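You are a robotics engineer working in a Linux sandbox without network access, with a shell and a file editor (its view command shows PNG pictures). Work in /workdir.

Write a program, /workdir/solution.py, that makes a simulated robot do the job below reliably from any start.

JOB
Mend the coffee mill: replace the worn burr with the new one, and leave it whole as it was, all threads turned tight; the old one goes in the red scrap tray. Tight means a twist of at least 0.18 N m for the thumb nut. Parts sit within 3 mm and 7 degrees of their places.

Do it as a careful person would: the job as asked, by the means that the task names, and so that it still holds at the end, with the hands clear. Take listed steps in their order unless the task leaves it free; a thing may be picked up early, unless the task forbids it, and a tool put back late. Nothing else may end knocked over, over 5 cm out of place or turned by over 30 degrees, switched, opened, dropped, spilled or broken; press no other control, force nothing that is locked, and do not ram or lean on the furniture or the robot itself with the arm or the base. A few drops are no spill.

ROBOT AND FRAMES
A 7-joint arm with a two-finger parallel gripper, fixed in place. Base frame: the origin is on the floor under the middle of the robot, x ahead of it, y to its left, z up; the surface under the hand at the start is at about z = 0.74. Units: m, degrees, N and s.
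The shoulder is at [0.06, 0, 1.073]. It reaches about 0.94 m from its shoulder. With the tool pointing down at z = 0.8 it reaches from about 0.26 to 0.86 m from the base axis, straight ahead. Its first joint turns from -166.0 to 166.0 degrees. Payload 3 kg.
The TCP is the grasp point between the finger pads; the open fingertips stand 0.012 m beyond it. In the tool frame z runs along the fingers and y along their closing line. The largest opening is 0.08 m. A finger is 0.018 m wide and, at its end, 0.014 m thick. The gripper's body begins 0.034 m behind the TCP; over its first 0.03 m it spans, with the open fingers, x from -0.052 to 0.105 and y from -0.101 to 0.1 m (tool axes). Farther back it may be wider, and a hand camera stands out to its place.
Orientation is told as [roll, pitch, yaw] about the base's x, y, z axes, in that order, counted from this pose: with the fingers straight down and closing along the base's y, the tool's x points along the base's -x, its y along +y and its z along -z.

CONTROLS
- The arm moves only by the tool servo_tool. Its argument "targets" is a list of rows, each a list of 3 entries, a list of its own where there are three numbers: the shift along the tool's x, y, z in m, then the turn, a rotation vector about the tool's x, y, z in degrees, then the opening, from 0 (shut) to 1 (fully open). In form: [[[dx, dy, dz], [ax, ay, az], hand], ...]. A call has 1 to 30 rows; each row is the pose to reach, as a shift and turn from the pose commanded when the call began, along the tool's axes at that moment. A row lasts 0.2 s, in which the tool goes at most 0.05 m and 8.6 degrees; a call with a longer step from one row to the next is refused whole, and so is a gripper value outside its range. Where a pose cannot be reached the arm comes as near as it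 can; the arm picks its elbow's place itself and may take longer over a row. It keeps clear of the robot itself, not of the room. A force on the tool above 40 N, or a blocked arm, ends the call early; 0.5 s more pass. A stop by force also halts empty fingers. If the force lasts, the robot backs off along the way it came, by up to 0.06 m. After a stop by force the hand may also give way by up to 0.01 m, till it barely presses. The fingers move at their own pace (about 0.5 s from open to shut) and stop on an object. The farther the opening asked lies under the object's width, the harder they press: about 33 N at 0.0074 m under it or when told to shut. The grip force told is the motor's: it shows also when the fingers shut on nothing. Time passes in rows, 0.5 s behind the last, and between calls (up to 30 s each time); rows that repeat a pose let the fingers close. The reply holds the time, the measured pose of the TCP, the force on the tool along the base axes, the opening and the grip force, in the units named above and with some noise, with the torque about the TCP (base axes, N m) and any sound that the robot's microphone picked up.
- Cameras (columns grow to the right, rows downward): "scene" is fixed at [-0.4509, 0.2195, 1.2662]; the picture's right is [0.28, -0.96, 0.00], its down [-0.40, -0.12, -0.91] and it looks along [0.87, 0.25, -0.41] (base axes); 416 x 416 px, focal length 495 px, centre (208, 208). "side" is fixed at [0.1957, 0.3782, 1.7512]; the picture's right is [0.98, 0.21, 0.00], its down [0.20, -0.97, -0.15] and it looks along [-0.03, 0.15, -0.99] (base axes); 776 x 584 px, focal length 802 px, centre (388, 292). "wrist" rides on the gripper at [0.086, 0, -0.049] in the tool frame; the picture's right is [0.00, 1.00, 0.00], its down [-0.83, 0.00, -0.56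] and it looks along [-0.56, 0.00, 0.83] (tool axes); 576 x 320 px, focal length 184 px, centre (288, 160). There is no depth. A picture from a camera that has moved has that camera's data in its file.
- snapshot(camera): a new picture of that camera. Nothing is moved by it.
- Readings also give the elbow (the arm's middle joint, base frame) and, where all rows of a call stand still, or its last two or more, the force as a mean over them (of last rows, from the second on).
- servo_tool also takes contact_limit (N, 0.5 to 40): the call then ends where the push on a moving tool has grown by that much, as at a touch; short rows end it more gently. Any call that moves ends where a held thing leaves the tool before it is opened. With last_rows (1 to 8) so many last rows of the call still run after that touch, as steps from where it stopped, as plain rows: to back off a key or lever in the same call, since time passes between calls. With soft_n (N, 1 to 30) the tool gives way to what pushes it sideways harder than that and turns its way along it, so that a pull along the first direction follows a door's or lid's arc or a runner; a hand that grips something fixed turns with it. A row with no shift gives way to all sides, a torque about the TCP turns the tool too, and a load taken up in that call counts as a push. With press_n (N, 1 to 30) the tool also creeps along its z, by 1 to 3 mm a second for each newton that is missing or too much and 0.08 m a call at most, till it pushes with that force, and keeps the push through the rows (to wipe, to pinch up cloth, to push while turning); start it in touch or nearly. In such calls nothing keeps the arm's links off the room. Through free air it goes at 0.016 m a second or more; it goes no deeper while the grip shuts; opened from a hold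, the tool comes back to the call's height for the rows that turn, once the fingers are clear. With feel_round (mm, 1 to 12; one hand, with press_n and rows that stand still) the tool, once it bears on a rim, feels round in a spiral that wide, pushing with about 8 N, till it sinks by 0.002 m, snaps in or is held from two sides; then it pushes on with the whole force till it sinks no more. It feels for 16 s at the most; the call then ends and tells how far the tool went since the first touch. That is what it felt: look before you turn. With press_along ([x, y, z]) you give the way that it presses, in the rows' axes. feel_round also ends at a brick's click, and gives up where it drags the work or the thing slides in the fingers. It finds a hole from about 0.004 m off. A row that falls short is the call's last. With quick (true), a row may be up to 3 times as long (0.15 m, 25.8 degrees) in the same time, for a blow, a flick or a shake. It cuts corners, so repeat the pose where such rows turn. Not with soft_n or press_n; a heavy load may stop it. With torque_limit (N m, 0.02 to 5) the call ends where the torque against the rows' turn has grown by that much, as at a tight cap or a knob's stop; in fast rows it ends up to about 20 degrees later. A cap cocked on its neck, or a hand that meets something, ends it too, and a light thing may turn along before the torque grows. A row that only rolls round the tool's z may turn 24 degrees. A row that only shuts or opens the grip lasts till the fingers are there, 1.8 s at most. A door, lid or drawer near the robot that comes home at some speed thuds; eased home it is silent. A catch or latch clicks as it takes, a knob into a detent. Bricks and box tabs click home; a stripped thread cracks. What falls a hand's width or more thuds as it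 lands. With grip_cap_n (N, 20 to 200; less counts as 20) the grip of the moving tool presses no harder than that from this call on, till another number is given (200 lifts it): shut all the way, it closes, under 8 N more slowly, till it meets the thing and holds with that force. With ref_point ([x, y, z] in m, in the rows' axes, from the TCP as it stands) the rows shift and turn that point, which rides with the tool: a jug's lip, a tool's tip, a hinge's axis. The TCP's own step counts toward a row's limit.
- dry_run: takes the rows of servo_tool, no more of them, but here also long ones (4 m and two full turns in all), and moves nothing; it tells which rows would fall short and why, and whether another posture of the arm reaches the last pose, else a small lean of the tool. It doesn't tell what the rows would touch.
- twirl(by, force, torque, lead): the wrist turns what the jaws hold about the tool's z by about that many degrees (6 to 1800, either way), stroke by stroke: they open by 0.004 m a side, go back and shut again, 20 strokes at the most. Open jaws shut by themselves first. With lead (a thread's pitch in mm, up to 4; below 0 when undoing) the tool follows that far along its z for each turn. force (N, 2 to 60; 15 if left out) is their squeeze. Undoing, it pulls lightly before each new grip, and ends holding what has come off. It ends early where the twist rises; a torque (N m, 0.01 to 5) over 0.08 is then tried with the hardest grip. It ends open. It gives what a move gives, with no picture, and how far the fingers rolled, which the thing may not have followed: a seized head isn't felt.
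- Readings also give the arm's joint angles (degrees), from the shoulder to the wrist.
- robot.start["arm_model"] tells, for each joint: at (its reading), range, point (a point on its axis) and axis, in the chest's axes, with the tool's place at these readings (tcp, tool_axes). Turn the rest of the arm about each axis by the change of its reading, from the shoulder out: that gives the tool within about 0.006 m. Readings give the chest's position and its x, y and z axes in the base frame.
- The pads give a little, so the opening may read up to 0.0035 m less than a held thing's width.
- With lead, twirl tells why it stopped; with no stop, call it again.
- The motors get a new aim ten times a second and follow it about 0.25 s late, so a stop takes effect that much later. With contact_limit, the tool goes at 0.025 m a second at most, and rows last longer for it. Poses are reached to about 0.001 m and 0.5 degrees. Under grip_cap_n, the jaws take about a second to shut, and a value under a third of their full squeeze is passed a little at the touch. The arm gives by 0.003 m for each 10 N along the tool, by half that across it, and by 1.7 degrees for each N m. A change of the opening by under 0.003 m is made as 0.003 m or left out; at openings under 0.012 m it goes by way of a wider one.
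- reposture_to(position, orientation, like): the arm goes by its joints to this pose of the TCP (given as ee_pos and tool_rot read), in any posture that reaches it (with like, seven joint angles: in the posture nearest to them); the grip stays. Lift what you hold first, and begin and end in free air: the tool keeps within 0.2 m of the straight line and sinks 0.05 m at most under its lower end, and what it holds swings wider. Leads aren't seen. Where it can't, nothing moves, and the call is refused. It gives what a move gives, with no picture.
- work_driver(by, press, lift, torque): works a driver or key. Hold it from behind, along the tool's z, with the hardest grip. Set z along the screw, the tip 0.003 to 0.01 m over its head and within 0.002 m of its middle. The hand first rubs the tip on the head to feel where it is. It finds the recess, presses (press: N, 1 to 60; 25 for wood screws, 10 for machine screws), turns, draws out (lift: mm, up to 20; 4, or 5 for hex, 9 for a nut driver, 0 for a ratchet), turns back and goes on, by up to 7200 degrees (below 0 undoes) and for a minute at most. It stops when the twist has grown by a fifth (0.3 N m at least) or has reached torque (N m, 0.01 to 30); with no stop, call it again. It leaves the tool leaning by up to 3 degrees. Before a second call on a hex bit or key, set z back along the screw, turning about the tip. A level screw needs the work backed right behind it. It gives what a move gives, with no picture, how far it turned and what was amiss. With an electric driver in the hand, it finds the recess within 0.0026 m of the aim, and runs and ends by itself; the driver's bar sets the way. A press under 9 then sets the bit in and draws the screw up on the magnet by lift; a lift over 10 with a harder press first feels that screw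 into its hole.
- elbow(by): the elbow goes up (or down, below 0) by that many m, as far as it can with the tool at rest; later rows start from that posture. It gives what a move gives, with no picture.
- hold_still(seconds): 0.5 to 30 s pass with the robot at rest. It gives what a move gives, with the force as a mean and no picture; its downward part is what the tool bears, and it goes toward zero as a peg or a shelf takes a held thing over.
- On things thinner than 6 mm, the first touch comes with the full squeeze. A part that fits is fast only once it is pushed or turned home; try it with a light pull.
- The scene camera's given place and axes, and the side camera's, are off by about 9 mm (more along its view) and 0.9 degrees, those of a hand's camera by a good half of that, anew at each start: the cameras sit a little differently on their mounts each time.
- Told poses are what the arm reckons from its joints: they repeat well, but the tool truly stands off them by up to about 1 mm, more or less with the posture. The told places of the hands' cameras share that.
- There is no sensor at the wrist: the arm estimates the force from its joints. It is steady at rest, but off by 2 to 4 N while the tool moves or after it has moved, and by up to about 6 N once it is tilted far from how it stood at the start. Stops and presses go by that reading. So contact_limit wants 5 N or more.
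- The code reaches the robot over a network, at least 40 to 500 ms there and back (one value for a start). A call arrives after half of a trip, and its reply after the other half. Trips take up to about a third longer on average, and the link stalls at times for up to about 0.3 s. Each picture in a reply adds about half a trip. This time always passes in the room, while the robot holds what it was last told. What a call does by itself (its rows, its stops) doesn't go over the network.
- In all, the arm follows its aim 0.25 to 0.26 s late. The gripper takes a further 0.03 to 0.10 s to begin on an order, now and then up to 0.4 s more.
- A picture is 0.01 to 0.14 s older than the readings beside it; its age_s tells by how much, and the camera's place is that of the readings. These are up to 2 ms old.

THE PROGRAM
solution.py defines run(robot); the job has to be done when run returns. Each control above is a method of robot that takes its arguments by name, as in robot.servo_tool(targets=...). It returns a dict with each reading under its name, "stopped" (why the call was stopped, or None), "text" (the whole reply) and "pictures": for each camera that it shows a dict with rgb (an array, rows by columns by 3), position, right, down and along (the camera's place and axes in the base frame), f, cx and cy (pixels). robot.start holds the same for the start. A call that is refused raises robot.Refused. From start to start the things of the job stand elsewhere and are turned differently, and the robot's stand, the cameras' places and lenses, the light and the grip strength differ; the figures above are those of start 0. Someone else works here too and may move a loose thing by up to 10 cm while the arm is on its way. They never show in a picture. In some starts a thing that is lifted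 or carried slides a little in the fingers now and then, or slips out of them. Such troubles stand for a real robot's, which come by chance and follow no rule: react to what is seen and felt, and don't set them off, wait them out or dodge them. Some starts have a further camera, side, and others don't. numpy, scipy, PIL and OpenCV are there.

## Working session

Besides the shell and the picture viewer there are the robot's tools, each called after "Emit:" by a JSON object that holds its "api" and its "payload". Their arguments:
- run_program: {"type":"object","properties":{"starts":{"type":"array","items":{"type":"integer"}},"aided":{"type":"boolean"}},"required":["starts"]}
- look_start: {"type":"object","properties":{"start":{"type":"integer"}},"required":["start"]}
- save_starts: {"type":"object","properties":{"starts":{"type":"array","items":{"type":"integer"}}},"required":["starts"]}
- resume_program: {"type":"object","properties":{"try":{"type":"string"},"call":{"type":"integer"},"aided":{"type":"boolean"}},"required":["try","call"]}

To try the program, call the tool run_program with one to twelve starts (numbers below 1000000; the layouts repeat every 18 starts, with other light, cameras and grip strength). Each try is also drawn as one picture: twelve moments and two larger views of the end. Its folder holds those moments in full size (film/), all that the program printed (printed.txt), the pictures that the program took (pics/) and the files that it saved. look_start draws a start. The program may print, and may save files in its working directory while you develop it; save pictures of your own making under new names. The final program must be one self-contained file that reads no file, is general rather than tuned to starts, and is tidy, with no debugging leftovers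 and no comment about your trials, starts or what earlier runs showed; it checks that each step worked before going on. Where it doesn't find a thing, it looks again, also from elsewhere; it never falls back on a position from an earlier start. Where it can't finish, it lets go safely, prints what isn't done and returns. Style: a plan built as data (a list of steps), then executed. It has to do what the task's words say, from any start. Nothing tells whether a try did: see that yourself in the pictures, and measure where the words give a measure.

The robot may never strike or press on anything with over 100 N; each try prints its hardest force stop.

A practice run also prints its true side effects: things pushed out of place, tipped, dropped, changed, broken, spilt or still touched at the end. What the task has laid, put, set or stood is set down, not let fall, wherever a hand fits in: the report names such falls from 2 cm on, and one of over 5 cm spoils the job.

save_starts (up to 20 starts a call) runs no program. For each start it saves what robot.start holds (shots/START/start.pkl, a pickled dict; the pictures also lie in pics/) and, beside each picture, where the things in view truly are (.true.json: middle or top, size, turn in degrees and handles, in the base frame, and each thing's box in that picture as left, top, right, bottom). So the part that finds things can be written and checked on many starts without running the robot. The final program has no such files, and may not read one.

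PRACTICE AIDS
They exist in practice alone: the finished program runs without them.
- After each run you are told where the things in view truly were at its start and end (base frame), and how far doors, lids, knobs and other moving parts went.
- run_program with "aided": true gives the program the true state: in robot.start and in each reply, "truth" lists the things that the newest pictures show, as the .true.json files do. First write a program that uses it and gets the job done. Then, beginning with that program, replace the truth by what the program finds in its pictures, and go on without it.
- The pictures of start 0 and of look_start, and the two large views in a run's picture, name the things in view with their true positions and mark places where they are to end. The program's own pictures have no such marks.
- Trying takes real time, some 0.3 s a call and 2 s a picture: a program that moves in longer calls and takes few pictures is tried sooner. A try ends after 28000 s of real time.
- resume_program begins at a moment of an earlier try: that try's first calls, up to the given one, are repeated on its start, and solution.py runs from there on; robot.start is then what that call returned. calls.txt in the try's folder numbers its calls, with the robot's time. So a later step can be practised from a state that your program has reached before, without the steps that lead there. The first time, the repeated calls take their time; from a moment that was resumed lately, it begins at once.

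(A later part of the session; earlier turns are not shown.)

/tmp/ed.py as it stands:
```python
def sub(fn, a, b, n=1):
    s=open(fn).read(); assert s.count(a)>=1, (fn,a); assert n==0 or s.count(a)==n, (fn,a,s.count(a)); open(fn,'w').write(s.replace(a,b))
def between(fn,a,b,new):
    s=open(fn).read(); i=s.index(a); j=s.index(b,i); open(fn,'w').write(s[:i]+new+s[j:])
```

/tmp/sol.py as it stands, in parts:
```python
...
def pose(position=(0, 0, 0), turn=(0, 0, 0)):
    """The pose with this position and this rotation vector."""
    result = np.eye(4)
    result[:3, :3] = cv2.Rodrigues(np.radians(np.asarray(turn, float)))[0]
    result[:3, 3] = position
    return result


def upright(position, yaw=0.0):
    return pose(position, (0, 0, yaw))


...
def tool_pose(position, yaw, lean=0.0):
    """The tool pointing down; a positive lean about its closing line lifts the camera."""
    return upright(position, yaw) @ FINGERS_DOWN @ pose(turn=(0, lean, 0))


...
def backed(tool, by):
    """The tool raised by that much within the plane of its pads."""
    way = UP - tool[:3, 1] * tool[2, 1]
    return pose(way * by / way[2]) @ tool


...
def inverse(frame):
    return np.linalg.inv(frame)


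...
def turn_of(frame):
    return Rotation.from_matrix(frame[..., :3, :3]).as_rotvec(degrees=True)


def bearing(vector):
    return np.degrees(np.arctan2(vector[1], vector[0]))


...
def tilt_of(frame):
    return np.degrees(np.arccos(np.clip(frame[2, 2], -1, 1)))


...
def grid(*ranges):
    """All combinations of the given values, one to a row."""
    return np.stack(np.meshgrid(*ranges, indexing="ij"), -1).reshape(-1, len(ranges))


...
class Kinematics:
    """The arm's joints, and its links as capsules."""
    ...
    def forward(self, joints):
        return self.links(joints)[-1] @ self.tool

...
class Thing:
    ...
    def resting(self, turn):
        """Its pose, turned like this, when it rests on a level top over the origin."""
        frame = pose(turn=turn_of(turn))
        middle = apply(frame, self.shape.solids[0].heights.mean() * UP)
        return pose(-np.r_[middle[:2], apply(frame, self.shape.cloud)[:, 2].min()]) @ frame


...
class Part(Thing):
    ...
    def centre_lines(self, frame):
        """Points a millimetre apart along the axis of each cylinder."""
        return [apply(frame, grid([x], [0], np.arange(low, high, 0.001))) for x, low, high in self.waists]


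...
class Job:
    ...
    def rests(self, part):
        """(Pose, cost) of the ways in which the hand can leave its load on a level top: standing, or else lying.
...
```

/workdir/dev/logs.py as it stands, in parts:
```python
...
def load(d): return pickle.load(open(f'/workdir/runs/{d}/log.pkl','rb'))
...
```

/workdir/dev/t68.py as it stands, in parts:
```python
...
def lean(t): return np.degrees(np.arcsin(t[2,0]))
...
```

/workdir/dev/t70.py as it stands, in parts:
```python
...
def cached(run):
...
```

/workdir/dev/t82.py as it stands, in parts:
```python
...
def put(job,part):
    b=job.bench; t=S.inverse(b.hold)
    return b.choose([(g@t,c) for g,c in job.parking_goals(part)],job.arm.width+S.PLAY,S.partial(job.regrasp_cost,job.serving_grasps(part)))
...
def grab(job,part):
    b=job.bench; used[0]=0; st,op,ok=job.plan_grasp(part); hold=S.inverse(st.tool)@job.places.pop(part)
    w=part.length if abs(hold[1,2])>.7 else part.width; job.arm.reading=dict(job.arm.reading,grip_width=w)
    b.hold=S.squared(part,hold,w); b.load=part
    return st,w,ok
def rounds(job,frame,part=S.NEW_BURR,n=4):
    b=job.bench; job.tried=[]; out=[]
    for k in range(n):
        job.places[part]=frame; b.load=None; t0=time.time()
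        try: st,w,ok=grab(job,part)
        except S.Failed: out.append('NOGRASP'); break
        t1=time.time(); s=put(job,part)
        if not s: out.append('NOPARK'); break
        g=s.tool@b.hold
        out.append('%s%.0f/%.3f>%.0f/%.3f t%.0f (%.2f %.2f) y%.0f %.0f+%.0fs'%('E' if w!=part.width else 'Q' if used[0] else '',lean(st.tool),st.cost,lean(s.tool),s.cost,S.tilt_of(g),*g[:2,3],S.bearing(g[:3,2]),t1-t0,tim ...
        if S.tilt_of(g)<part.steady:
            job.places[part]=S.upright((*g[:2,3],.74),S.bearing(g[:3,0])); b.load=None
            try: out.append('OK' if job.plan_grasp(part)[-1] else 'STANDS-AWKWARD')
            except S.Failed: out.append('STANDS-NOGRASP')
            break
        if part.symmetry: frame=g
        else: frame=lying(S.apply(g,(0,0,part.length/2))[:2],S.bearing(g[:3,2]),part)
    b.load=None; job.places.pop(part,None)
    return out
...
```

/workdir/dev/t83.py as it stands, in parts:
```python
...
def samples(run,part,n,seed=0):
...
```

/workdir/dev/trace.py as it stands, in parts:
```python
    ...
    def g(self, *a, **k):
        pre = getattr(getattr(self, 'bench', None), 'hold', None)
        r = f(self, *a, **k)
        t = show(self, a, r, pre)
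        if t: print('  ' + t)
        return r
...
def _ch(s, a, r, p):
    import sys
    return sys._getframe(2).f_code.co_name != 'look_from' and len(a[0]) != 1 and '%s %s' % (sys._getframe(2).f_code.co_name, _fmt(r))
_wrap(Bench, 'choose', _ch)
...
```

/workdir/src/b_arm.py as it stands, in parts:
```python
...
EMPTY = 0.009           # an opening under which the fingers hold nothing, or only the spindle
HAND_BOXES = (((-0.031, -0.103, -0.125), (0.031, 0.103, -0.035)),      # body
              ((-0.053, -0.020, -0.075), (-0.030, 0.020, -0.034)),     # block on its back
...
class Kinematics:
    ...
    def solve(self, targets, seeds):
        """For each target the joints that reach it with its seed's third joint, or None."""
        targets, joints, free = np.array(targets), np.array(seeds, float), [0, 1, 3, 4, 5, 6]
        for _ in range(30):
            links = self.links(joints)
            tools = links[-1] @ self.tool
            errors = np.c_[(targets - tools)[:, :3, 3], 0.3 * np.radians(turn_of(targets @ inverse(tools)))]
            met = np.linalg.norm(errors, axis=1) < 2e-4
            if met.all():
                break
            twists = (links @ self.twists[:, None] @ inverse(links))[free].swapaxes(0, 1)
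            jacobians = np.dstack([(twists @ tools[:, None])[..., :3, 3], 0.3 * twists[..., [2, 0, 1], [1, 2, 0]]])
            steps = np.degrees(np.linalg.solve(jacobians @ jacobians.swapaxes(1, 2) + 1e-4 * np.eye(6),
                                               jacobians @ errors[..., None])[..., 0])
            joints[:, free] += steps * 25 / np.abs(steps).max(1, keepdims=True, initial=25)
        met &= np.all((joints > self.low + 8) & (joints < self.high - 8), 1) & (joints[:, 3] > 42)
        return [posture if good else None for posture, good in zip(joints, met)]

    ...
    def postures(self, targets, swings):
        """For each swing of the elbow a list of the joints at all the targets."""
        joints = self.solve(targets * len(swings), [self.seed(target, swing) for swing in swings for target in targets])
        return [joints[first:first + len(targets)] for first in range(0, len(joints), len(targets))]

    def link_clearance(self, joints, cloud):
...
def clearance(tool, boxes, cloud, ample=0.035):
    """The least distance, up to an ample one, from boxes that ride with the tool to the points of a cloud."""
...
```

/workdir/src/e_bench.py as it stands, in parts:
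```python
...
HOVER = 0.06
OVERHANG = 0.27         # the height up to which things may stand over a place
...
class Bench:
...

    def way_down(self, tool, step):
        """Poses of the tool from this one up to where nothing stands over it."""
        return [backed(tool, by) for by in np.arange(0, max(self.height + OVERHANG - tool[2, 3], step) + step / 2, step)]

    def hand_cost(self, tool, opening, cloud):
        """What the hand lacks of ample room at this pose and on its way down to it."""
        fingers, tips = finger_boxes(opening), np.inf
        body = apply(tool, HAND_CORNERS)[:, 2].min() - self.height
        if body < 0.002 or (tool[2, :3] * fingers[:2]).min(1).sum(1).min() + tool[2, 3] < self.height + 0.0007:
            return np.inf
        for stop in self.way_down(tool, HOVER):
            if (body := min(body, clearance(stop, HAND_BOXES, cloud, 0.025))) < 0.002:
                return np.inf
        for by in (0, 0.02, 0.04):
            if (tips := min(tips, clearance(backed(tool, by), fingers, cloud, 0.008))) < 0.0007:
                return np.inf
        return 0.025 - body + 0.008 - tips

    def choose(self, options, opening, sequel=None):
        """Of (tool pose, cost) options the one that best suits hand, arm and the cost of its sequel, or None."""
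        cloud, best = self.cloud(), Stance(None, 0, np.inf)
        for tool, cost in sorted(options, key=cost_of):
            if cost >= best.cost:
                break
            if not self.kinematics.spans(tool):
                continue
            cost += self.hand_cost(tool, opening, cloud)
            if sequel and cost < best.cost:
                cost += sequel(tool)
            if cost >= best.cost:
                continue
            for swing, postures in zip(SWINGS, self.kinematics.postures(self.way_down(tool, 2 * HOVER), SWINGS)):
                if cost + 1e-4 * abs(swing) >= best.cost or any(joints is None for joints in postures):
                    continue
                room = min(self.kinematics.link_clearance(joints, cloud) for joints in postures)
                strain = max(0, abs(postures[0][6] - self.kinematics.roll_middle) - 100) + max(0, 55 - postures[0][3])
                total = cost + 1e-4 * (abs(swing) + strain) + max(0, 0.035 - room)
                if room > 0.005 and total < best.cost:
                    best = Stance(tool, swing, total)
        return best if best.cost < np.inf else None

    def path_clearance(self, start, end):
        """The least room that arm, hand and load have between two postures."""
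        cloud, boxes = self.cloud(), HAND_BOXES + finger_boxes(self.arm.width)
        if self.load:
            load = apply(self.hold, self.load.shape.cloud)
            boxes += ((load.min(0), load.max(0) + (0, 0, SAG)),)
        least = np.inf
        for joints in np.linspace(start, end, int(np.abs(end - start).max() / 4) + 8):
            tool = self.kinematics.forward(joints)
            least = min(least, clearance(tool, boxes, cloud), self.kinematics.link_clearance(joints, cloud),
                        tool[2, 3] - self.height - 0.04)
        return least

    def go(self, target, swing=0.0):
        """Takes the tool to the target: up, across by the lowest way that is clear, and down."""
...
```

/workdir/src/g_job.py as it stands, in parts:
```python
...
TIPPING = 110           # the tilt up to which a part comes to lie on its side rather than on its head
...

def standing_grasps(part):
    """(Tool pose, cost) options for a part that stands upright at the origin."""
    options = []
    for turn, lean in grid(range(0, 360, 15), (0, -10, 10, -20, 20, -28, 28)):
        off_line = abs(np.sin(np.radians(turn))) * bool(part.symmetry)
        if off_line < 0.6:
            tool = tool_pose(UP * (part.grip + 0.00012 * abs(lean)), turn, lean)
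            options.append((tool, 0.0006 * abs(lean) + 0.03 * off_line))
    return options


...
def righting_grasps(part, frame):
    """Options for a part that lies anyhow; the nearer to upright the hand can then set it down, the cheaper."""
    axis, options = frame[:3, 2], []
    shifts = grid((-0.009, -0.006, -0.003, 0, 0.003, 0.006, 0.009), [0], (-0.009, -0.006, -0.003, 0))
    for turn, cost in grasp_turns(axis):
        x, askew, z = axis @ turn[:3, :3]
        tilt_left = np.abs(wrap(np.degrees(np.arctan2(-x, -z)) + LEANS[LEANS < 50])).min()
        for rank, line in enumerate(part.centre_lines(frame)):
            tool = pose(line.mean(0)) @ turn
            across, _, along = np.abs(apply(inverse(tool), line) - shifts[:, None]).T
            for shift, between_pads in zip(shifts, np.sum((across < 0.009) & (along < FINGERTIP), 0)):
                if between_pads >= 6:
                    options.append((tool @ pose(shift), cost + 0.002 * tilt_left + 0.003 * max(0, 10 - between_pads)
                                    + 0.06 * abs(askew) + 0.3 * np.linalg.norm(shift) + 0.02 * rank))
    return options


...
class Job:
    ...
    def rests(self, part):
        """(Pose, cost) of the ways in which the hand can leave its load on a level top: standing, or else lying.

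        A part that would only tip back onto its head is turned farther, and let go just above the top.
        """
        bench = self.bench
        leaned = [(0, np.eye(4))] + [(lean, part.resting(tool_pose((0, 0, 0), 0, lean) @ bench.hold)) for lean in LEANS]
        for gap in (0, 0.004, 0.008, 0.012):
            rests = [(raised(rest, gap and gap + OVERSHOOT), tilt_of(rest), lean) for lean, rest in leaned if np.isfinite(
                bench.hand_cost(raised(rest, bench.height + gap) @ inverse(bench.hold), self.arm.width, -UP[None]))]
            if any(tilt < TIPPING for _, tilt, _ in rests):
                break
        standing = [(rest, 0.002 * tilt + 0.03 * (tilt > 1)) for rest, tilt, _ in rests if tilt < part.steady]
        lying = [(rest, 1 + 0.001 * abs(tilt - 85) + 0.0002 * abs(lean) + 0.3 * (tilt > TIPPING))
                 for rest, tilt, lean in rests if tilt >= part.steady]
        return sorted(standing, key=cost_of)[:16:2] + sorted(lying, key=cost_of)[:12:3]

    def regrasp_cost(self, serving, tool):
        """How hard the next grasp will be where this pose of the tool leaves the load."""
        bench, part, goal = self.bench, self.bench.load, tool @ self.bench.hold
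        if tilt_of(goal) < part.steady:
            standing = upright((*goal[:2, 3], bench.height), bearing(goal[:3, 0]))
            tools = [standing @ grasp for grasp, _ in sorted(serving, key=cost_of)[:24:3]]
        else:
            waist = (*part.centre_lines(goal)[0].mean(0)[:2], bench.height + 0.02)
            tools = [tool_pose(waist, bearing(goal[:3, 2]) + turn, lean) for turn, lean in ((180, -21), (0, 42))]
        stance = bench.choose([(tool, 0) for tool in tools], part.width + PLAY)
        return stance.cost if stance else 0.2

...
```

```bash
cd /workdir/dev; export OMP_NUM_THREADS=1; cat > t87.py <<'E'
from t70 import *
np.set_printoptions(suppress=True,precision=3,linewidth=200)
out=[]
for fn in sorted(glob.glob('/workdir/runs/0[12]*/log.pkl')):
    run=fn.split('/')[-2]
    if run<'013' : continue
    try: L=load(run)
    except Exception: continue
    last=L[0][2]
    for i,(n,k,r) in enumerate(L):
        if n=='reposture_to' and r.get('stopped'): out.append((run,L[0][2]['arm_model'],{a:L[0][2][a] for a in('arm_model','chest position','chest axes')},last['joint angles'],k['like'],r['joint angles'],r['clock']-last['clock'],r['stopped'][:20]))
        if 'joint angles' in r: last=r
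pickle.dump(out,open('/tmp/interrupted.pkl','wb'))
for run,_,st,a,b,c,dt,why in out:
    k=S.Kinematics(st); a,b,c=map(np.array,(a,b,c)); d=b-a; f=(c-a)@d/(d@d)
    A,B,C=map(k.forward,(a,b,c)); J=k.forward(a+f*d)
    print(run,'f %.2f dt %.1f'%(f,dt),'d',d.round(0),'off joint line',(c-a-f*d).round(0),'tcp-J',((C-J)[:3,3]*1e3).round(0),'tcp-straight',((C-A-f*(B-A))[:3,3]*1e3).round(0),'J-straight',((J-A-f*(B-A))[:3,3]*1e3).round(0),why[4:9])
E
timeout 550 python t87.py
```

```text
013_start18 f 0.77 dt 2.1 d [  0. -20.   0.   1.   1.  18.  -1.] off joint line [-2. -0.  2.  0. -0. -1. -0.] tcp-J [-1.  2.  3.] tcp-straight [-0.  5.  3.] J-straight [1. 3. 0.] held 
013_start20 f 0.02 dt 1.5 d [ 16. -17.  -5.  21.   3.  -5. 145.] off joint line [-0.  0.  0. -0.  0.  0.  0.] tcp-J [1. 0. 1.] tcp-straight [1. 1. 1.] J-straight [-0.  1.  0.] held 
013_start20 f 0.73 dt 1.9 d [-12. -20.  -1.  28.   1.  -8.  46.] off joint line [-2.  0.  3. -0. -1. -0. -0.] tcp-J [-1.  5.  1.] tcp-straight [6. 8. 4.] J-straight [7. 3. 3.] held 
013_start24 f 0.82 dt 2.0 d [  0. -12.   0.  -0.   0.  12.  -0.] off joint line [-1. -1.  1.  0. -0. -1.  0.] tcp-J [1. 1. 4.] tcp-straight [1. 2. 4.] J-straight [0. 2. 0.] held 
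014_start36 f 0.07 dt 1.0 d [ 3.  6. -3. -1.  2. -7. -2.] off joint line [-0. -0. -0.  1. -1. -1.  2.] tcp-J [ 3. -1. -1.] tcp-straight [ 3. -1. -1.] J-straight [-0.  0.  0.] force
014_start36 f 0.18 dt 2.0 d [   3.    5.   -2.   -8.    3.    2. -114.] off joint line [-4. -0.  4.  1. -1.  1. -0.] tcp-J [ 2. -8. -1.] tcp-straight [ 2. -8. -1.] J-straight [0. 0. 0.] force
014_start40 f 0.75 dt 2.5 d [  0. -14.   0.  -0.   1.  15.  -0.] off joint line [-1. -0.  1.  0. -0. -0.  0.] tcp-J [1. 1. 4.] tcp-straight [2. 4. 4.] J-straight [1. 2. 0.] held 
015_start42 f 0.01 dt 5.3 d [ 0. -5.  0. -2.  0.  7. -0.] off joint line [-0.  0.  0. -0. -0.  0.  0.] tcp-J [ 0.  0. -0.] tcp-straight [ 0.  0. -0.] J-straight [ 0.  0. -0.] force
015_start45 f 1.00 dt 2.6 d [-0. -9.  0. -1.  0. 10. -0.] off joint line [-0. -0.  0.  0. -0. -0.  0.] tcp-J [0. 1. 3.] tcp-straight [0. 1. 3.] J-straight [-0. -0. -0.] held 
015_start49 f 0.05 dt 14.4 d [ 0. -4.  0. -2.  0.  7. -0.] off joint line [-0.  0.  0. -0. -0.  0.  0.] tcp-J [-0.  0. -3.] tcp-straight [-0.  0. -3.] J-straight [ 0.  0. -0.] force
016_start42 f 0.58 dt 12.7 d [ 47.   8. -38. -23.  24.   6. 159.] off joint line [ 1. -0. -1. -0.  1.  0. -1.] tcp-J [-1.  1.  1.] tcp-straight [ 14.  -2. -14.] J-straight [ 15.  -3. -15.] held 
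016_start42 f 0.32 dt 2.1 d [ 19. -13.  -2.  22. -21. -13. 135.] off joint line [-1. -2.  1.  5.  3. -7. -1.] tcp-J [-3.  2.  1.] tcp-straight [-0.  6.  0.] J-straight [ 2.  5. -1.] held 
016_start49 f 0.90 dt 3.4 d [ -12.   13.   -1.  -26.    0.   13. -117.] off joint line [-2.  0.  2. -0. -2.  0.  0.] tcp-J [ 3. -1.  1.] tcp-straight [3. 2. 1.] J-straight [-0.  3.  0.] held 
016_start54 f 0.97 dt 6.1 d [  2. -26.  -1.  43.   0. -17. -90.] off joint line [-4. -0.  4. -0.  1.  0. -0.] tcp-J [-0.  0.  0.] tcp-straight [-0.  1.  1.] J-straight [0. 1. 1.] held 
016_start55 f 0.89 dt 1.7 d [  1. -12.   0.   1.   3.  11.  -4.] off joint line [-2. -0.  2.  0. -1. -0.  0.] tcp-J [0. 0. 3.] tcp-straight [1. 1. 4.] J-straight [1. 1. 0.] held 
016_start56 f 0.32 dt 8.3 d [ 19.   2.  -2.   3.   1.  -5. -72.] off joint line [-0.  0.  1. -0. -0.  0. -0.] tcp-J [-3.  2.  0.] tcp-straight [-1.  8. -0.] J-straight [ 2.  6. -0.] held 
016_start62 f 0.31 dt 1.6 d [-12. -20.  -1.  27.   1.  -7. -58.] off joint line [-0. -0.  0.  0.  0. -0.  0.] tcp-J [1. 1. 2.] tcp-straight [9. 4. 5.] J-straight [8. 3. 3.] held 
017_start3 f 0.98 dt 2.8 d [ 15.  -2.   2.   9. -29. -21.  71.] off joint line [ 1. -0. -1.  0.  1. -0. -0.] tcp-J [2. 3. 0.] tcp-straight [2. 2. 0.] J-straight [ 0. -1. -0.] held 
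017_start6 f 0.93 dt 9.8 d [-1. -6.  0. -1. -4.  6.  4.] off joint line [ 1. -0. -1. -0.  1.  0. -0.] tcp-J [ 1. -1.  3.] tcp-straight [ 1. -1.  3.] J-straight [0. 0. 0.] held 
020_start205 f 0.49 dt 2.6 d [ 26.   8.  -2.  -6. -69.   4.  80.] off joint line [ -5. -15.   2.  30.  -1. -36.   6.] tcp-J [-0. -1.  0.] tcp-straight [ 12. -22. -29.] J-straight [ 12. -21. -29.] held 
020_start205 f 0.83 dt 5.7 d [-0. -5.  0.  1.  3.  2. -1.] off joint line [-1. -0.  1.  1. -1.  0.  0.] tcp-J [-1.  0.  7.] tcp-straight [-1.  0.  7.] J-straight [0. 0. 0.] held 
020_start205 f 0.50 dt 8.8 d [ 11.  11.  -4.  -9. -59.   0. 106.] off joint line [ -9. -17.   4.  33.  -1. -41.   5.] tcp-J [ 9.  8. 10.] tcp-straight [ 24.  -6. -11.] J-straight [ 15. -14. -21.] force
020_start205 f 0.74 dt 2.2 d [ -3.  13.  -7. -28.  35.  39. -53.] off joint line [-4. -2.  4.  5.  3. -5. -5.] tcp-J [ 1. -1.  1.] tcp-straight [19.  0. -6.] J-straight [17.  1. -7.] held 
020_start216 f 0.45 dt 3.5 d [   1.  -69.   61.   92.  -87.  -19. -157.] off joint line [ -6.  -9.  -1.  11.  26. -19.  -2.] tcp-J [19. 14.  6.] tcp-straight [ 84. -24. -12.] J-straight [ 65. -37. -18.] held 
```

```bash
cd /workdir/dev; export OMP_NUM_THREADS=1; python - <<'E'
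from t70 import *
np.set_printoptions(suppress=True,precision=2,linewidth=200)
for run,_,st,a,b,c,dt,why in pickle.load(open('/tmp/interrupted.pkl','rb')):
    k=S.Kinematics(st); a,b,c=map(np.array,(a,b,c)); d=b-a; f=(c-a)@d/(d@d)
    if np.abs(c-a-f*d).max()<4.5: continue
    A,B,C=map(k.forward,(a,b,c)); J=k.forward(a+f*d); SL=A@S.pose(turn=f*S.turn_of(S.inverse(A)@B))
    print(run,round(f,2),'z: A',A[:3,2],'B',B[:3,2],'actual',C[:3,2],'joint',J[:3,2],'slerp',SL[:3,2],'err joint',S.turn_of(S.inverse(C)@J),'err slerp',S.turn_of(S.inverse(C)@SL))
E
```

```text
016_start42 0.32 z: A [-0.08  0.15 -0.98] B [ 0.17  0.04 -0.98] actual [ 0.02  0.17 -0.98] joint [-0.01  0.09 -1.  ] slerp [ 0.01  0.17 -0.98] err joint [-0.84  5.02 -1.22] err slerp [-0.16  0.05 -1.91]
020_start205 0.49 z: A [-0.29 -0.17 -0.94] B [ 0.84  0.   -0.54] actual [ 0.23  0.06 -0.97] joint [ 0.33 -0.29 -0.9 ] slerp [ 0.32 -0.   -0.95] err joint [-21.37   1.12  -4.14] err slerp [-4.66  4.02 -3.55]
020_start205 0.5 z: A [-0.09 -0.33 -0.94] B [ 0.84  0.   -0.54] actual [ 0.23  0.14 -0.96] joint [ 0.45 -0.26 -0.86] slerp [ 0.38  0.02 -0.92] err joint [-26.92  -3.09  -3.31] err slerp [-11.2    2.71  -4.35]
020_start205 0.74 z: A [ 0.23  0.14 -0.96] B [-0.17 -0.3  -0.94] actual [-0.12 -0.16 -0.98] joint [-0.02 -0.22 -0.98] slerp [-0.09 -0.17 -0.98] err joint [-6.72  0.88  2.11] err slerp [-2.08  0.61 -0.98]
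020_start216 0.45 z: A [ 0.17 -0.3  -0.94] B [ 0.81 -0.22 -0.54] actual [-0.14 -0.02 -0.99] joint [ 0.14 -0.53 -0.84] slerp [ 0.49 -0.01 -0.87] err joint [ 34.03  -7.54 -10.42] err slerp [-37.09 -25.85 120.48]
```

```bash
cd /workdir/src; python - <<'E'
import sys; sys.path.insert(0,'/tmp')
from ed import *
sub('b_arm.py','''        met &= np.all((joints > self.low + 8) & (joints < self.high - 8), 1) & (joints[:, 3] > 42)
''','''        met &= np.all((joints > np.maximum(self.low + 8, LEAST_BENDS)) & (joints < self.high - 8), 1)
''')
sub('b_arm.py','HAND_BOXES = (','LEAST_BENDS = (-np.inf,) * 3 + (42, -np.inf, 15, -np.inf)      # keep elbow and wrist from going straight\nHAND_BOXES = (')
sub('e_bench.py','''    def way_down(self, tool, step):
        """Poses of the tool from this one up to where nothing stands over it."""
        return [backed(tool, by) for by in np.arange(0, max(self.height + OVERHANG - tool[2, 3], step) + step / 2, step)]''','''    def way_down(self, tool):
        """Poses of the tool from this one up to where nothing stands over it."""
        return [backed(tool, by) for by in np.arange(0, max(self.height + OVERHANG - tool[2, 3], 2 * HOVER) + HOVER / 2, HOVER)]''')
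sub('e_bench.py','self.way_down(tool, HOVER)','self.way_down(tool)')
sub('e_bench.py','self.way_down(tool, 2 * HOVER)','self.way_down(tool)')
sub('e_bench.py','for joints in postures)\n                strain','for joints in postures[::2])\n                strain')
between('e_bench.py','        least = np.inf\n','    def go(','''        least, way = np.inf, np.linspace(start, end, int(np.abs(end - start).max() / 4) + 8)
        tools = self.kinematics.forward(way)
        for joints, tool, up in zip(way, tools, np.linspace(tools[0, 2, :3], tools[-1, 2, :3], len(way))):
            steadied = tool @ pose(turn=np.degrees(np.cross(up, tool[2, :3])) / np.linalg.norm(up))
            least = min(least, clearance(tool, boxes, cloud), clearance(steadied, boxes, cloud),
                        self.kinematics.link_clearance(joints, cloud), tool[2, 3] - self.height - 0.04)
        return least

''')
sub('e_bench.py','"""The least room that arm, hand and load have between two postures."""','"""The least room that arm, hand and load have between two postures, also if the robot steadies the tool\'s tilt."""')
E
cd ../dev; export OMP_NUM_THREADS=1; sed -i "s/!= 'look_from' and/not in ('look_from', 'regrasp_cost') and/" trace.py; cat > t88.py <<'E'
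from t83 import *
np.set_printoptions(suppress=True,precision=3,linewidth=200)
run=sys.argv[1]; part=S.NUT
job,_=samples(run,part,0); b=job.bench
f=S.upright((*map(float,sys.argv[2:4]),.74),0)@part.resting(S.pose(turn=(0,180,0))); job.places[part]=f
st,w,ok=grab(job,part); print(lean(st.tool),st.tool[:3,3],b.hold[:3,3])
for r,c in job.rests(part):
    t=r@S.inverse(b.hold); print(round(S.tilt_of(r)),round(c,3),round(lean(t)),t[:3,3])
s=put(job,part); print(lean(s.tool),s.cost,S.tilt_of(s.tool@b.hold))
E
python t88.py 015_start46 .468 .357;  python t88.py 016_start59 .76 -.27
```

```text
-15.000000000000005 [0.47  0.36  0.756] [0.004 0.    0.   ]
111 1.337 54 [0.009 0.    0.032]
120 1.344 45 [ 0.009 -0.     0.034]
129 1.351 36 [ 0.009 -0.     0.035]
138 1.358 27 [ 0.008 -0.     0.036]
35.99999999999998 1.4245407695635541 129.00000000000003
-24.000000000000007 [ 0.761 -0.271  0.757] [ 0.002 -0.     0.001]
108 1.033 48 [0.009 0.    0.025]
117 1.34 39 [0.009 0.    0.027]
126 1.347 30 [0.008 0.    0.028]
135 1.354 21 [0.008 0.    0.029]
47.99999999999999 1.0880775488043821 108.0
```

```bash
cd /workdir/src; python - <<'E'
import sys; sys.path.insert(0,'/tmp')
from ed import *
sub('g_job.py','''def standing_grasps(''','''def tipping_cost(tilt):
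    """Grows with the chance that a part let go at this tilt falls back onto its head."""
    return np.clip(0.02 * (tilt + 2 - TIPPING), 0, 0.3)


def standing_grasps(''')
sub('g_job.py','''        for rank, line in enumerate(part.centre_lines(frame)):''','''        cost += 0.002 * tilt_left + tipping_cost(tilt_left) + 0.06 * abs(askew)
        for rank, line in enumerate(part.centre_lines(frame)):''')
sub('g_job.py','''cost + 0.002 * tilt_left + 0.003 * max(0, 10 - between_pads)
                                    + 0.06 * abs(askew) + 0.3''','''cost + 0.003 * max(0, 10 - between_pads)
                                    + 0.3''')
sub('g_job.py','0.3 * (tilt > TIPPING))','tipping_cost(tilt))')
sub('g_job.py','''            tools = [tool_pose(waist, bearing(goal[:3, 2]) + turn, lean) for turn, lean in ((180, -21), (0, 42))]
''','''            ways = ((180, -21), (0, 42)) if tilt_of(goal) < TIPPING else grid(range(0, 360, 60), [-24])
            tools = [tool_pose(waist, bearing(goal[:3, 2]) + turn, lean) for turn, lean in ways]
''')
E
cd ../dev; export OMP_NUM_THREADS=1; python - <<'E'
import sys; sys.path.insert(0,'/tmp')
from ed import *
sub('t82.py',"        if part.symmetry: frame=g\n","        if S.tilt_of(g)>114: frame=S.upright((*g[:2,3],.74))@part.resting(S.pose(turn=part.tumbles[-1]))\n        elif part.symmetry: frame=g\n")
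E
cat > t89.py <<'E'
from t83 import *
part=S.NUT
for run in RUNS[int(sys.argv[1])::2]:
    job=cached(run); xy=job.places[part][:2,3].copy(); job,_=samples(run,part,0)
    f=S.upright((*xy,.74),0)@part.resting(S.pose(turn=(0,180,0))); print(run,rounds(job,f,part),flush=True)
E
time (timeout 570 python t89.py 0 > /tmp/o1 2>&1 & timeout 570 python t89.py 1 > /tmp/o2 2>&1; wait); cat /tmp/o1; echo; cat /tmp/o2
```

```text
016_start54 ['-24/0.247>48/1.281 t108 (0.23 0.44) y15 3+10s', '42/0.198>27/1.125 t105 (0.37 0.70) y150 3+6s', '-21/0.092>39/0.149 t30 (0.34 0.71) y150 5+22s', 'OK']
016_start56 ['-24/0.248>48/1.066 t108 (0.31 0.65) y-30 3+3s', '-3/0.093>3/1.021 t84 (0.28 0.65) y-15 1+9s', '-15/0.058>27/0.130 t48 (0.31 0.65) y-60 1+2s', 'OK']
016_start58 ['-24/0.248>48/1.066 t108 (0.31 0.65) y-30 3+3s', '-3/0.093>3/1.021 t84 (0.28 0.61) y165 1+9s', '48/0.058>-15/0.095 t27 (0.32 0.65) y-105 2+5s', 'OK']
016_start60 ['-24/0.247>48/1.070 t108 (0.24 0.69) y0 2+2s', '-24/0.058>36/0.109 t30 (0.25 0.69) y-0 1+3s', 'OK']
016_start62 ['-24/0.248>48/1.067 t108 (0.37 0.63) y-45 3+3s', '-3/0.096>3/1.021 t84 (0.32 0.58) y165 1+9s', '48/0.058>-15/0.096 t27 (0.34 0.61) y-105 1+5s', 'OK']
016_start49 ['-24/0.247>48/1.082 t108 (0.27 0.70) y-0 3+3s', '-3/0.082>3/1.033 t84 (0.28 0.70) y-180 1+5s', '48/0.058>-15/0.107 t27 (0.27 0.70) y-0 1+4s', 'OK']
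015_start46 ['-18/0.408>54/1.124 t108 (0.44 0.37) y-30 4+3s', '-21/0.058>36/0.159 t33 (0.47 0.37) y-0 2+9s', 'OK']
015_start48 ['-24/0.249>48/1.067 t108 (0.73 0.19) y-75 3+3s', '-21/0.062>15/0.140 t54 (0.74 0.18) y-150 1+2s', 'OK']
015_start51 ['-24/0.247>48/1.081 t108 (0.27 0.70) y-0 3+3s', '-3/0.082>3/1.033 t84 (0.28 0.70) y-180 1+6s', '48/0.058>-15/0.106 t27 (0.27 0.70) y-0 1+4s', 'OK']

016_start55 ['-24/0.251>48/1.118 t108 (0.35 0.61) y-45 3+4s', '-21/0.060>24/0.167 t45 (0.41 0.69) y-15 1+3s', 'OK']
016_start57 ['-24/0.247>48/1.076 t108 (0.68 -0.38) y-90 3+3s', '-3/0.080>3/1.028 t84 (0.68 -0.39) y90 1+8s', '48/0.058>-15/0.101 t27 (0.68 -0.38) y-45 1+4s', 'OK']
016_start59 ['-24/0.247>48/1.088 t108 (0.78 -0.23) y-90 3+2s', '-18/0.057>39/0.132 t33 (0.76 -0.27) y-75 1+3s', 'OK']
016_start61 ['-24/0.247>48/1.086 t108 (0.07 0.75) y15 3+2s', '-18/0.063>48/0.121 t24 (0.07 0.75) y15 1+4s', 'OK']
016_start53 ['-24/0.247>48/1.108 t108 (0.45 0.41) y15 3+4s', '48/0.058>-15/0.125 t27 (0.46 0.45) y105 1+3s', 'OK']
015_start45 ['-24/0.247>48/1.073 t108 (0.32 0.62) y0 3+3s', '-21/0.060>24/0.130 t45 (0.33 0.63) y-90 1+3s', 'OK']
015_start47 ['-24/0.252>48/1.121 t108 (0.52 0.19) y-45 3+3s', '-18/0.057>39/0.153 t33 (0.68 0.48) y-45 2+4s', 'OK']
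015_start50 ['-24/0.249>48/1.077 t108 (0.29 0.69) y-15 3+3s', '-24/0.058>36/0.113 t30 (0.32 0.67) y0 1+3s', 'OK']
015_start52 ['-24/0.247>48/1.093 t108 (0.26 0.74) y-15 2+3s', '-24/0.058>36/0.125 t30 (0.29 0.72) y15 1+3s', 'OK']
real	3m7.266s
user	4m48.919s
sys	0m0.296s
```

```bash
cd /workdir; ls -la src; wc -l src/*.py; cat src/*.py > /tmp/full.py; python -m pyflakes /tmp/full.py 2>&1 | head; awk 'length>110' /tmp/full.py | wc -l; nproc
```

```text
total 104
drwxr-xr-x 2 agent agent  4096 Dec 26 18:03 .
drwxr-xr-x 8 agent agent  4096 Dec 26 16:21 ..
-rw-r--r-- 1 agent agent  2941 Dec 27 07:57 a_head.py
-rw-r--r-- 1 agent agent 10106 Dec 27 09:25 b_arm.py
-rw-r--r-- 1 agent agent  6475 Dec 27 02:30 c_shapes.py
-rw-r--r-- 1 agent agent  4882 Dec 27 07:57 c_things.py
-rw-r--r-- 1 agent agent 16831 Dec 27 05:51 d_vision.py
-rw-r--r-- 1 agent agent  8124 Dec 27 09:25 e_bench.py
-rw-r--r-- 1 agent agent 11727 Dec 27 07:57 f_sight.py
-rw-r--r-- 1 agent agent 23715 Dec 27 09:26 g_job.py
  112 src/a_head.py
  198 src/b_arm.py
  135 src/c_shapes.py
   92 src/c_things.py
  302 src/d_vision.py
  155 src/e_bench.py
  200 src/f_sight.py
  486 src/g_job.py
 1680 total
python3.13: No module named pyflakes
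71
2
```

```bash
cd /workdir; cat src/a_head.py src/b_arm.py
```

```text
"""Replace the burr of a hand coffee mill.

The hand camera finds the mill, the tray and the parts by fitting their outlines to its
pictures.  Every grasp is chosen for reach and clearance, and every step of PLAN checks
its own result.  Lengths are in metres, angles in degrees, poses are 4 x 4 matrices.
"""
from contextlib import suppress
from dataclasses import dataclass, replace
from functools import partial
from itertools import accumulate
from operator import itemgetter

import cv2
import numpy as np
from scipy.spatial import ConvexHull, KDTree
from scipy.spatial.transform import Rotation

UP = np.array([0.0, 0.0, 1.0])


class Failed(Exception):
    """A step cannot be finished."""


class Slipped(Exception):
    """The held part has left the fingers."""


# ---------------------------------------------------------------------------- geometry

def pose(position=(0, 0, 0), turn=(0, 0, 0)):
    """The pose with this position and this rotation vector."""
    result = np.eye(4)
    result[:3, :3] = cv2.Rodrigues(np.radians(np.asarray(turn, float)))[0]
    result[:3, 3] = position
    return result


def upright(position, yaw=0.0):
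    return pose(position, (0, 0, yaw))


FINGERS_DOWN = pose(turn=(0, 180, 0))


def tool_pose(position, yaw, lean=0.0):
    """The tool pointing down; a positive lean about its closing line lifts the camera."""
    return upright(position, yaw) @ FINGERS_DOWN @ pose(turn=(0, lean, 0))


def raised(frame, by):
    return pose(UP * by) @ frame


def backed(tool, by):
    """The tool raised by that much within the plane of its pads."""
    way = UP - tool[:3, 1] * tool[2, 1]
    return pose(way * by / way[2]) @ tool


def at_height(frame, z):
    return raised(frame, z - frame[2, 3])


def inverse(frame):
    return np.linalg.inv(frame)


def apply(frame, points):
    return np.asarray(points) @ frame[:3, :3].T + frame[:3, 3]


def turn_of(frame):
    return Rotation.from_matrix(frame[..., :3, :3]).as_rotvec(degrees=True)


def bearing(vector):
    return np.degrees(np.arctan2(vector[1], vector[0]))


def heading(angle):
    """Level unit vectors at these bearings."""
    angle = np.radians(angle)
    return np.stack([np.cos(angle), np.sin(angle), np.zeros_like(angle)], -1)


def wrap(angle):
    return (angle + 180.0) % 360.0 - 180.0


def tilt_of(frame):
    return np.degrees(np.arccos(np.clip(frame[2, 2], -1, 1)))


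def apart(a, b):
    """The level distance between two poses."""
    return np.linalg.norm(a[:2, 3] - b[:2, 3])


def grid(*ranges):
    """All combinations of the given values, one to a row."""
    return np.stack(np.meshgrid(*ranges, indexing="ij"), -1).reshape(-1, len(ranges))


def box_distance(points, low, high):
    outside = np.maximum(np.subtract(low, points), np.subtract(points, high))
    return np.linalg.norm(np.maximum(outside, 0), axis=-1) + np.minimum(outside.max(-1), 0)


def box_corners(low, high):
    return grid(*zip(low, high))


# ----------------------------------------------------------------------------- the arm

FULL_OPENING = 0.08
FINGERTIP = 0.012
EMPTY = 0.009           # an opening under which the fingers hold nothing, or only the spindle
LEAST_BENDS = (-np.inf,) * 3 + (42, -np.inf, 15, -np.inf)      # keep elbow and wrist from going straight
HAND_BOXES = (((-0.031, -0.103, -0.125), (0.031, 0.103, -0.035)),      # body
              ((-0.053, -0.020, -0.075), (-0.030, 0.020, -0.034)),     # block on its back
              ((0.030, -0.020, -0.095), (0.115, 0.020, -0.036)),       # camera
              ((-0.045, -0.095, -0.165), (0.045, 0.045, -0.105)))      # flange


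def finger_boxes(opening):
    half = opening / 2
    boxes = []
    for near, far, thick in ((-0.010, FINGERTIP, 0.016), (-0.036, -0.010, 0.028)):
        boxes.append(((-0.011, half, near), (0.011, half + thick, far)))
        boxes.append(((-0.011, -half - thick, near), (0.011, -half, far)))
    return tuple(boxes)


class Kinematics:
    """The arm's joints, and its links as capsules."""

    def __init__(self, start):
        model = start["arm_model"]
        chest = pose(start["chest position"])
        chest[:3, :3] = np.transpose(start["chest axes"])
        self.zero = np.array(model["at"])
        self.low, self.high = np.transpose(model["range"])
        self.points = apply(chest, model["point"])
        self.axes = np.array(model["axis"]) @ chest[:3, :3].T
        self.axes /= np.linalg.norm(self.axes, axis=1, keepdims=True)
        self.twists = np.zeros((7, 4, 4))
        self.twists[:, :3, :3] = np.cross(np.eye(3), self.axes[:, None])
        self.twists[:, :3, 3] = np.cross(self.points, self.axes)
        tool = pose(model["tcp"])
        tool[:3, :3] = Rotation.from_matrix(np.transpose(model["tool_axes"])).as_matrix()
        self.tool = chest @ tool
        self.shoulder = self.points[1]
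        self.roll_middle = (self.low[6] + self.high[6]) / 2
        elbow, wrist = self.points[3], self.points[5]
        hinge, forearm, side, down = self.axes[3:]
        head = self.points[6] + down * ((wrist - self.points[6]) @ down)
        self.head, self.neck = apply(inverse(self.tool), head), np.linalg.norm(head - wrist)
        self.length = np.linalg.norm(elbow - self.shoulder) + np.linalg.norm(wrist - elbow)
        self.capsules = ((2, self.shoulder, elbow, 0.075),
                         (3, elbow - 0.05 * hinge, elbow + 0.05 * hinge, 0.07),
                         (3, elbow, wrist - 0.2 * forearm, 0.075),
                         (4, wrist - 0.2 * forearm, wrist + 0.085 * side, 0.058),
                         (5, wrist, head, 0.065),
                         (5, head - 0.04 * down, head + 0.05 * down, 0.052))

    def links(self, joints):
        """The pose of each link, in one posture or in several."""
        angles = np.radians(joints - self.zero).T[..., None, None]
        return np.array(list(accumulate((np.eye(4) + np.sin(angle) * twist + (1 - np.cos(angle)) * (twist @ twist)
                                         for angle, twist in zip(angles, self.twists)), np.matmul)))

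    def forward(self, joints):
        return self.links(joints)[-1] @ self.tool

    def spans(self, target):
        """Whether the stretched arm is long enough for the target."""
        x, y, z = apply(inverse(target), self.shoulder) - self.head
        return np.hypot(np.hypot(x, y) - self.neck, z) < self.length

    def solve(self, targets, seeds):
        """For each target the joints that reach it with its seed's third joint, or None."""
        targets, joints, free = np.array(targets), np.array(seeds, float), [0, 1, 3, 4, 5, 6]
        for _ in range(30):
            links = self.links(joints)
            tools = links[-1] @ self.tool
            errors = np.c_[(targets - tools)[:, :3, 3], 0.3 * np.radians(turn_of(targets @ inverse(tools)))]
            met = np.linalg.norm(errors, axis=1) < 2e-4
            if met.all():
                break
            twists = (links @ self.twists[:, None] @ inverse(links))[free].swapaxes(0, 1)
            jacobians = np.dstack([(twists @ tools[:, None])[..., :3, 3], 0.3 * twists[..., [2, 0, 1], [1, 2, 0]]])
            steps = np.degrees(np.linalg.solve(jacobians @ jacobians.swapaxes(1, 2) + 1e-4 * np.eye(6),
                                               jacobians @ errors[..., None])[..., 0])
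            joints[:, free] += steps * 25 / np.abs(steps).max(1, keepdims=True, initial=25)
        met &= np.all((joints > np.maximum(self.low + 8, LEAST_BENDS)) & (joints < self.high - 8), 1)
        return [posture if good else None for posture, good in zip(joints, met)]

    def seed(self, target, swing):
        """Rough joints for the target, with the elbow up and swung sideways by about that much."""
        azimuth = bearing(target[:3, 3] - self.shoulder)
        roll = wrap(azimuth - bearing(target[:3, 1]) + 90 - self.roll_middle) + self.roll_middle
        return azimuth - swing / 2, 20, swing, 100, 0, 60, roll

    def postures(self, targets, swings):
        """For each swing of the elbow a list of the joints at all the targets."""
        joints = self.solve(targets * len(swings), [self.seed(target, swing) for swing in swings for target in targets])
        return [joints[first:first + len(targets)] for first in range(0, len(joints), len(targets))]

    def link_clearance(self, joints, cloud):
        links, nearest = self.links(joints), np.inf
        for link, a, b, radius in self.capsules:
            a, b = apply(links[link], [a, b])
            offsets = cloud.T - a[:, None]
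            along = np.clip((b - a) @ offsets / np.sum((b - a) ** 2), 0, 1)
            nearest = min(nearest, np.sqrt(np.sum((offsets - np.outer(b - a, along)) ** 2, 0).min()) - radius)
        return nearest


def clearance(tool, boxes, cloud, ample=0.035):
    """The least distance, up to an ample one, from boxes that ride with the tool to the points of a cloud."""
    low, high = np.transpose(boxes, (1, 0, 2))[..., None]
    local = tool[:3, :3].T @ cloud.T - (tool[:3, 3] @ tool[:3, :3])[:, None]
    local = local.compress(np.all((local > low.min(0) - ample) & (local < high.max(0) + ample), 0), 1)
    outside = np.maximum(np.maximum(low - local, local - high), 0)
    return np.sqrt(np.sum(outside ** 2, 1).min(initial=ample ** 2))


class Arm:
    """The robot's controls in terms of poses in the base frame."""

    def __init__(self, robot):
        self.robot = robot
        self.kinematics = Kinematics(robot.start)
        self.reading = robot.start
        self.aim = self.tool
        self.opening = min(self.width, FULL_OPENING)
        self.holding = False

    @property
    def tool(self):
        frame = pose(self.reading["ee_pos"])
        frame[:3, :3] = Rotation.from_euler("xyz", self.reading["tool_rot"], degrees=True).as_matrix()
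        return frame @ FINGERS_DOWN

    @property
    def joints(self):
        return np.array(self.reading["joint angles"])

    @property
    def width(self):
        return self.reading["grip_width"]

    @property
    def twist(self):
        """The torque about the upright that acts on the tool."""
        return self.reading["ft_torque"][2]

    def _note(self, reply, aim):
        """Takes in a reply, and tells whether the call ran to its end."""
        self.reading = reply
        astray = np.linalg.norm(aim[:3, 3] - self.tool[:3, 3]) > 0.003
        self.aim = self.tool if reply["stopped"] or astray else aim
        if self.holding and (self.width < EMPTY or "left the tool" in (reply["stopped"] or "")):
            self.holding = False
            raise Slipped
        return not reply["stopped"]

    def rows(self, rows, **options):
        """Runs rows of (shift, turn, opening), given in the tool's axes."""
        targets = [[np.asarray(shift, float).tolist(), np.asarray(turn, float).tolist(), opening / FULL_OPENING]
                   for shift, turn, opening in rows]
        self.opening = rows[-1][2]
        return self._note(self.robot.servo_tool(targets=targets, **options), self.aim @ pose(*rows[-1][:2]))

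    def line(self, target, step=0.025, **options):
        """Moves straight to the target; False if something stopped the tool on the way."""
        change = inverse(self.aim) @ target
        shift, turn = change[:3, 3], turn_of(change)
        count = int(np.clip(np.ceil(max(np.linalg.norm(shift) / step, np.linalg.norm(turn) / 7)), 1, 29))
        shares = np.minimum(np.arange(1, count + 2) / count, 1)
        return self.rows([(shift * share, turn * share, self.opening) for share in shares], **options)

    def roll(self, angle, rise=0.0):
        """Turns the upright tool about its axis, anticlockwise as seen from above."""
        count = int(np.ceil(abs(angle) / 20))
        shares = np.minimum(np.arange(1, count + 2) / count, 1)
        return self.rows([(-UP * rise * share, -UP * angle * share, self.opening) for share in shares])

    def feel_down(self, radius):
        """Presses the load down, and feels round in a spiral till it sinks."""
        self.rows([((0, 0, 0), (0, 0, 0), self.opening)] * 10, press_n=8, feel_round=radius * 1000,
                  press_along=(-UP @ self.aim[:3, :3]).tolist())

    def swing(self, target, joints, halvings=3):
        """Goes by the joints to the target, in the given posture; a way that is refused is gone in halves."""
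        angles = Rotation.from_matrix((target @ FINGERS_DOWN)[:3, :3]).as_euler("xyz", degrees=True)
        with suppress(self.robot.Refused):
            return self._note(self.robot.reposture_to(
                position=target[:3, 3].tolist(), orientation=angles.tolist(), like=joints.tolist()), target)
        if not halvings:
            raise Failed("the arm finds no way there")
        halfway = (self.joints + joints) / 2
        return (self.swing(self.kinematics.forward(halfway), halfway, halvings - 1)
                and self.swing(target, joints, halvings - 1))

    def set_fingers(self, opening, **options):
        self.holding = False
        self.rows([((0, 0, 0), (0, 0, 0), opening)] * 2, **options)
```

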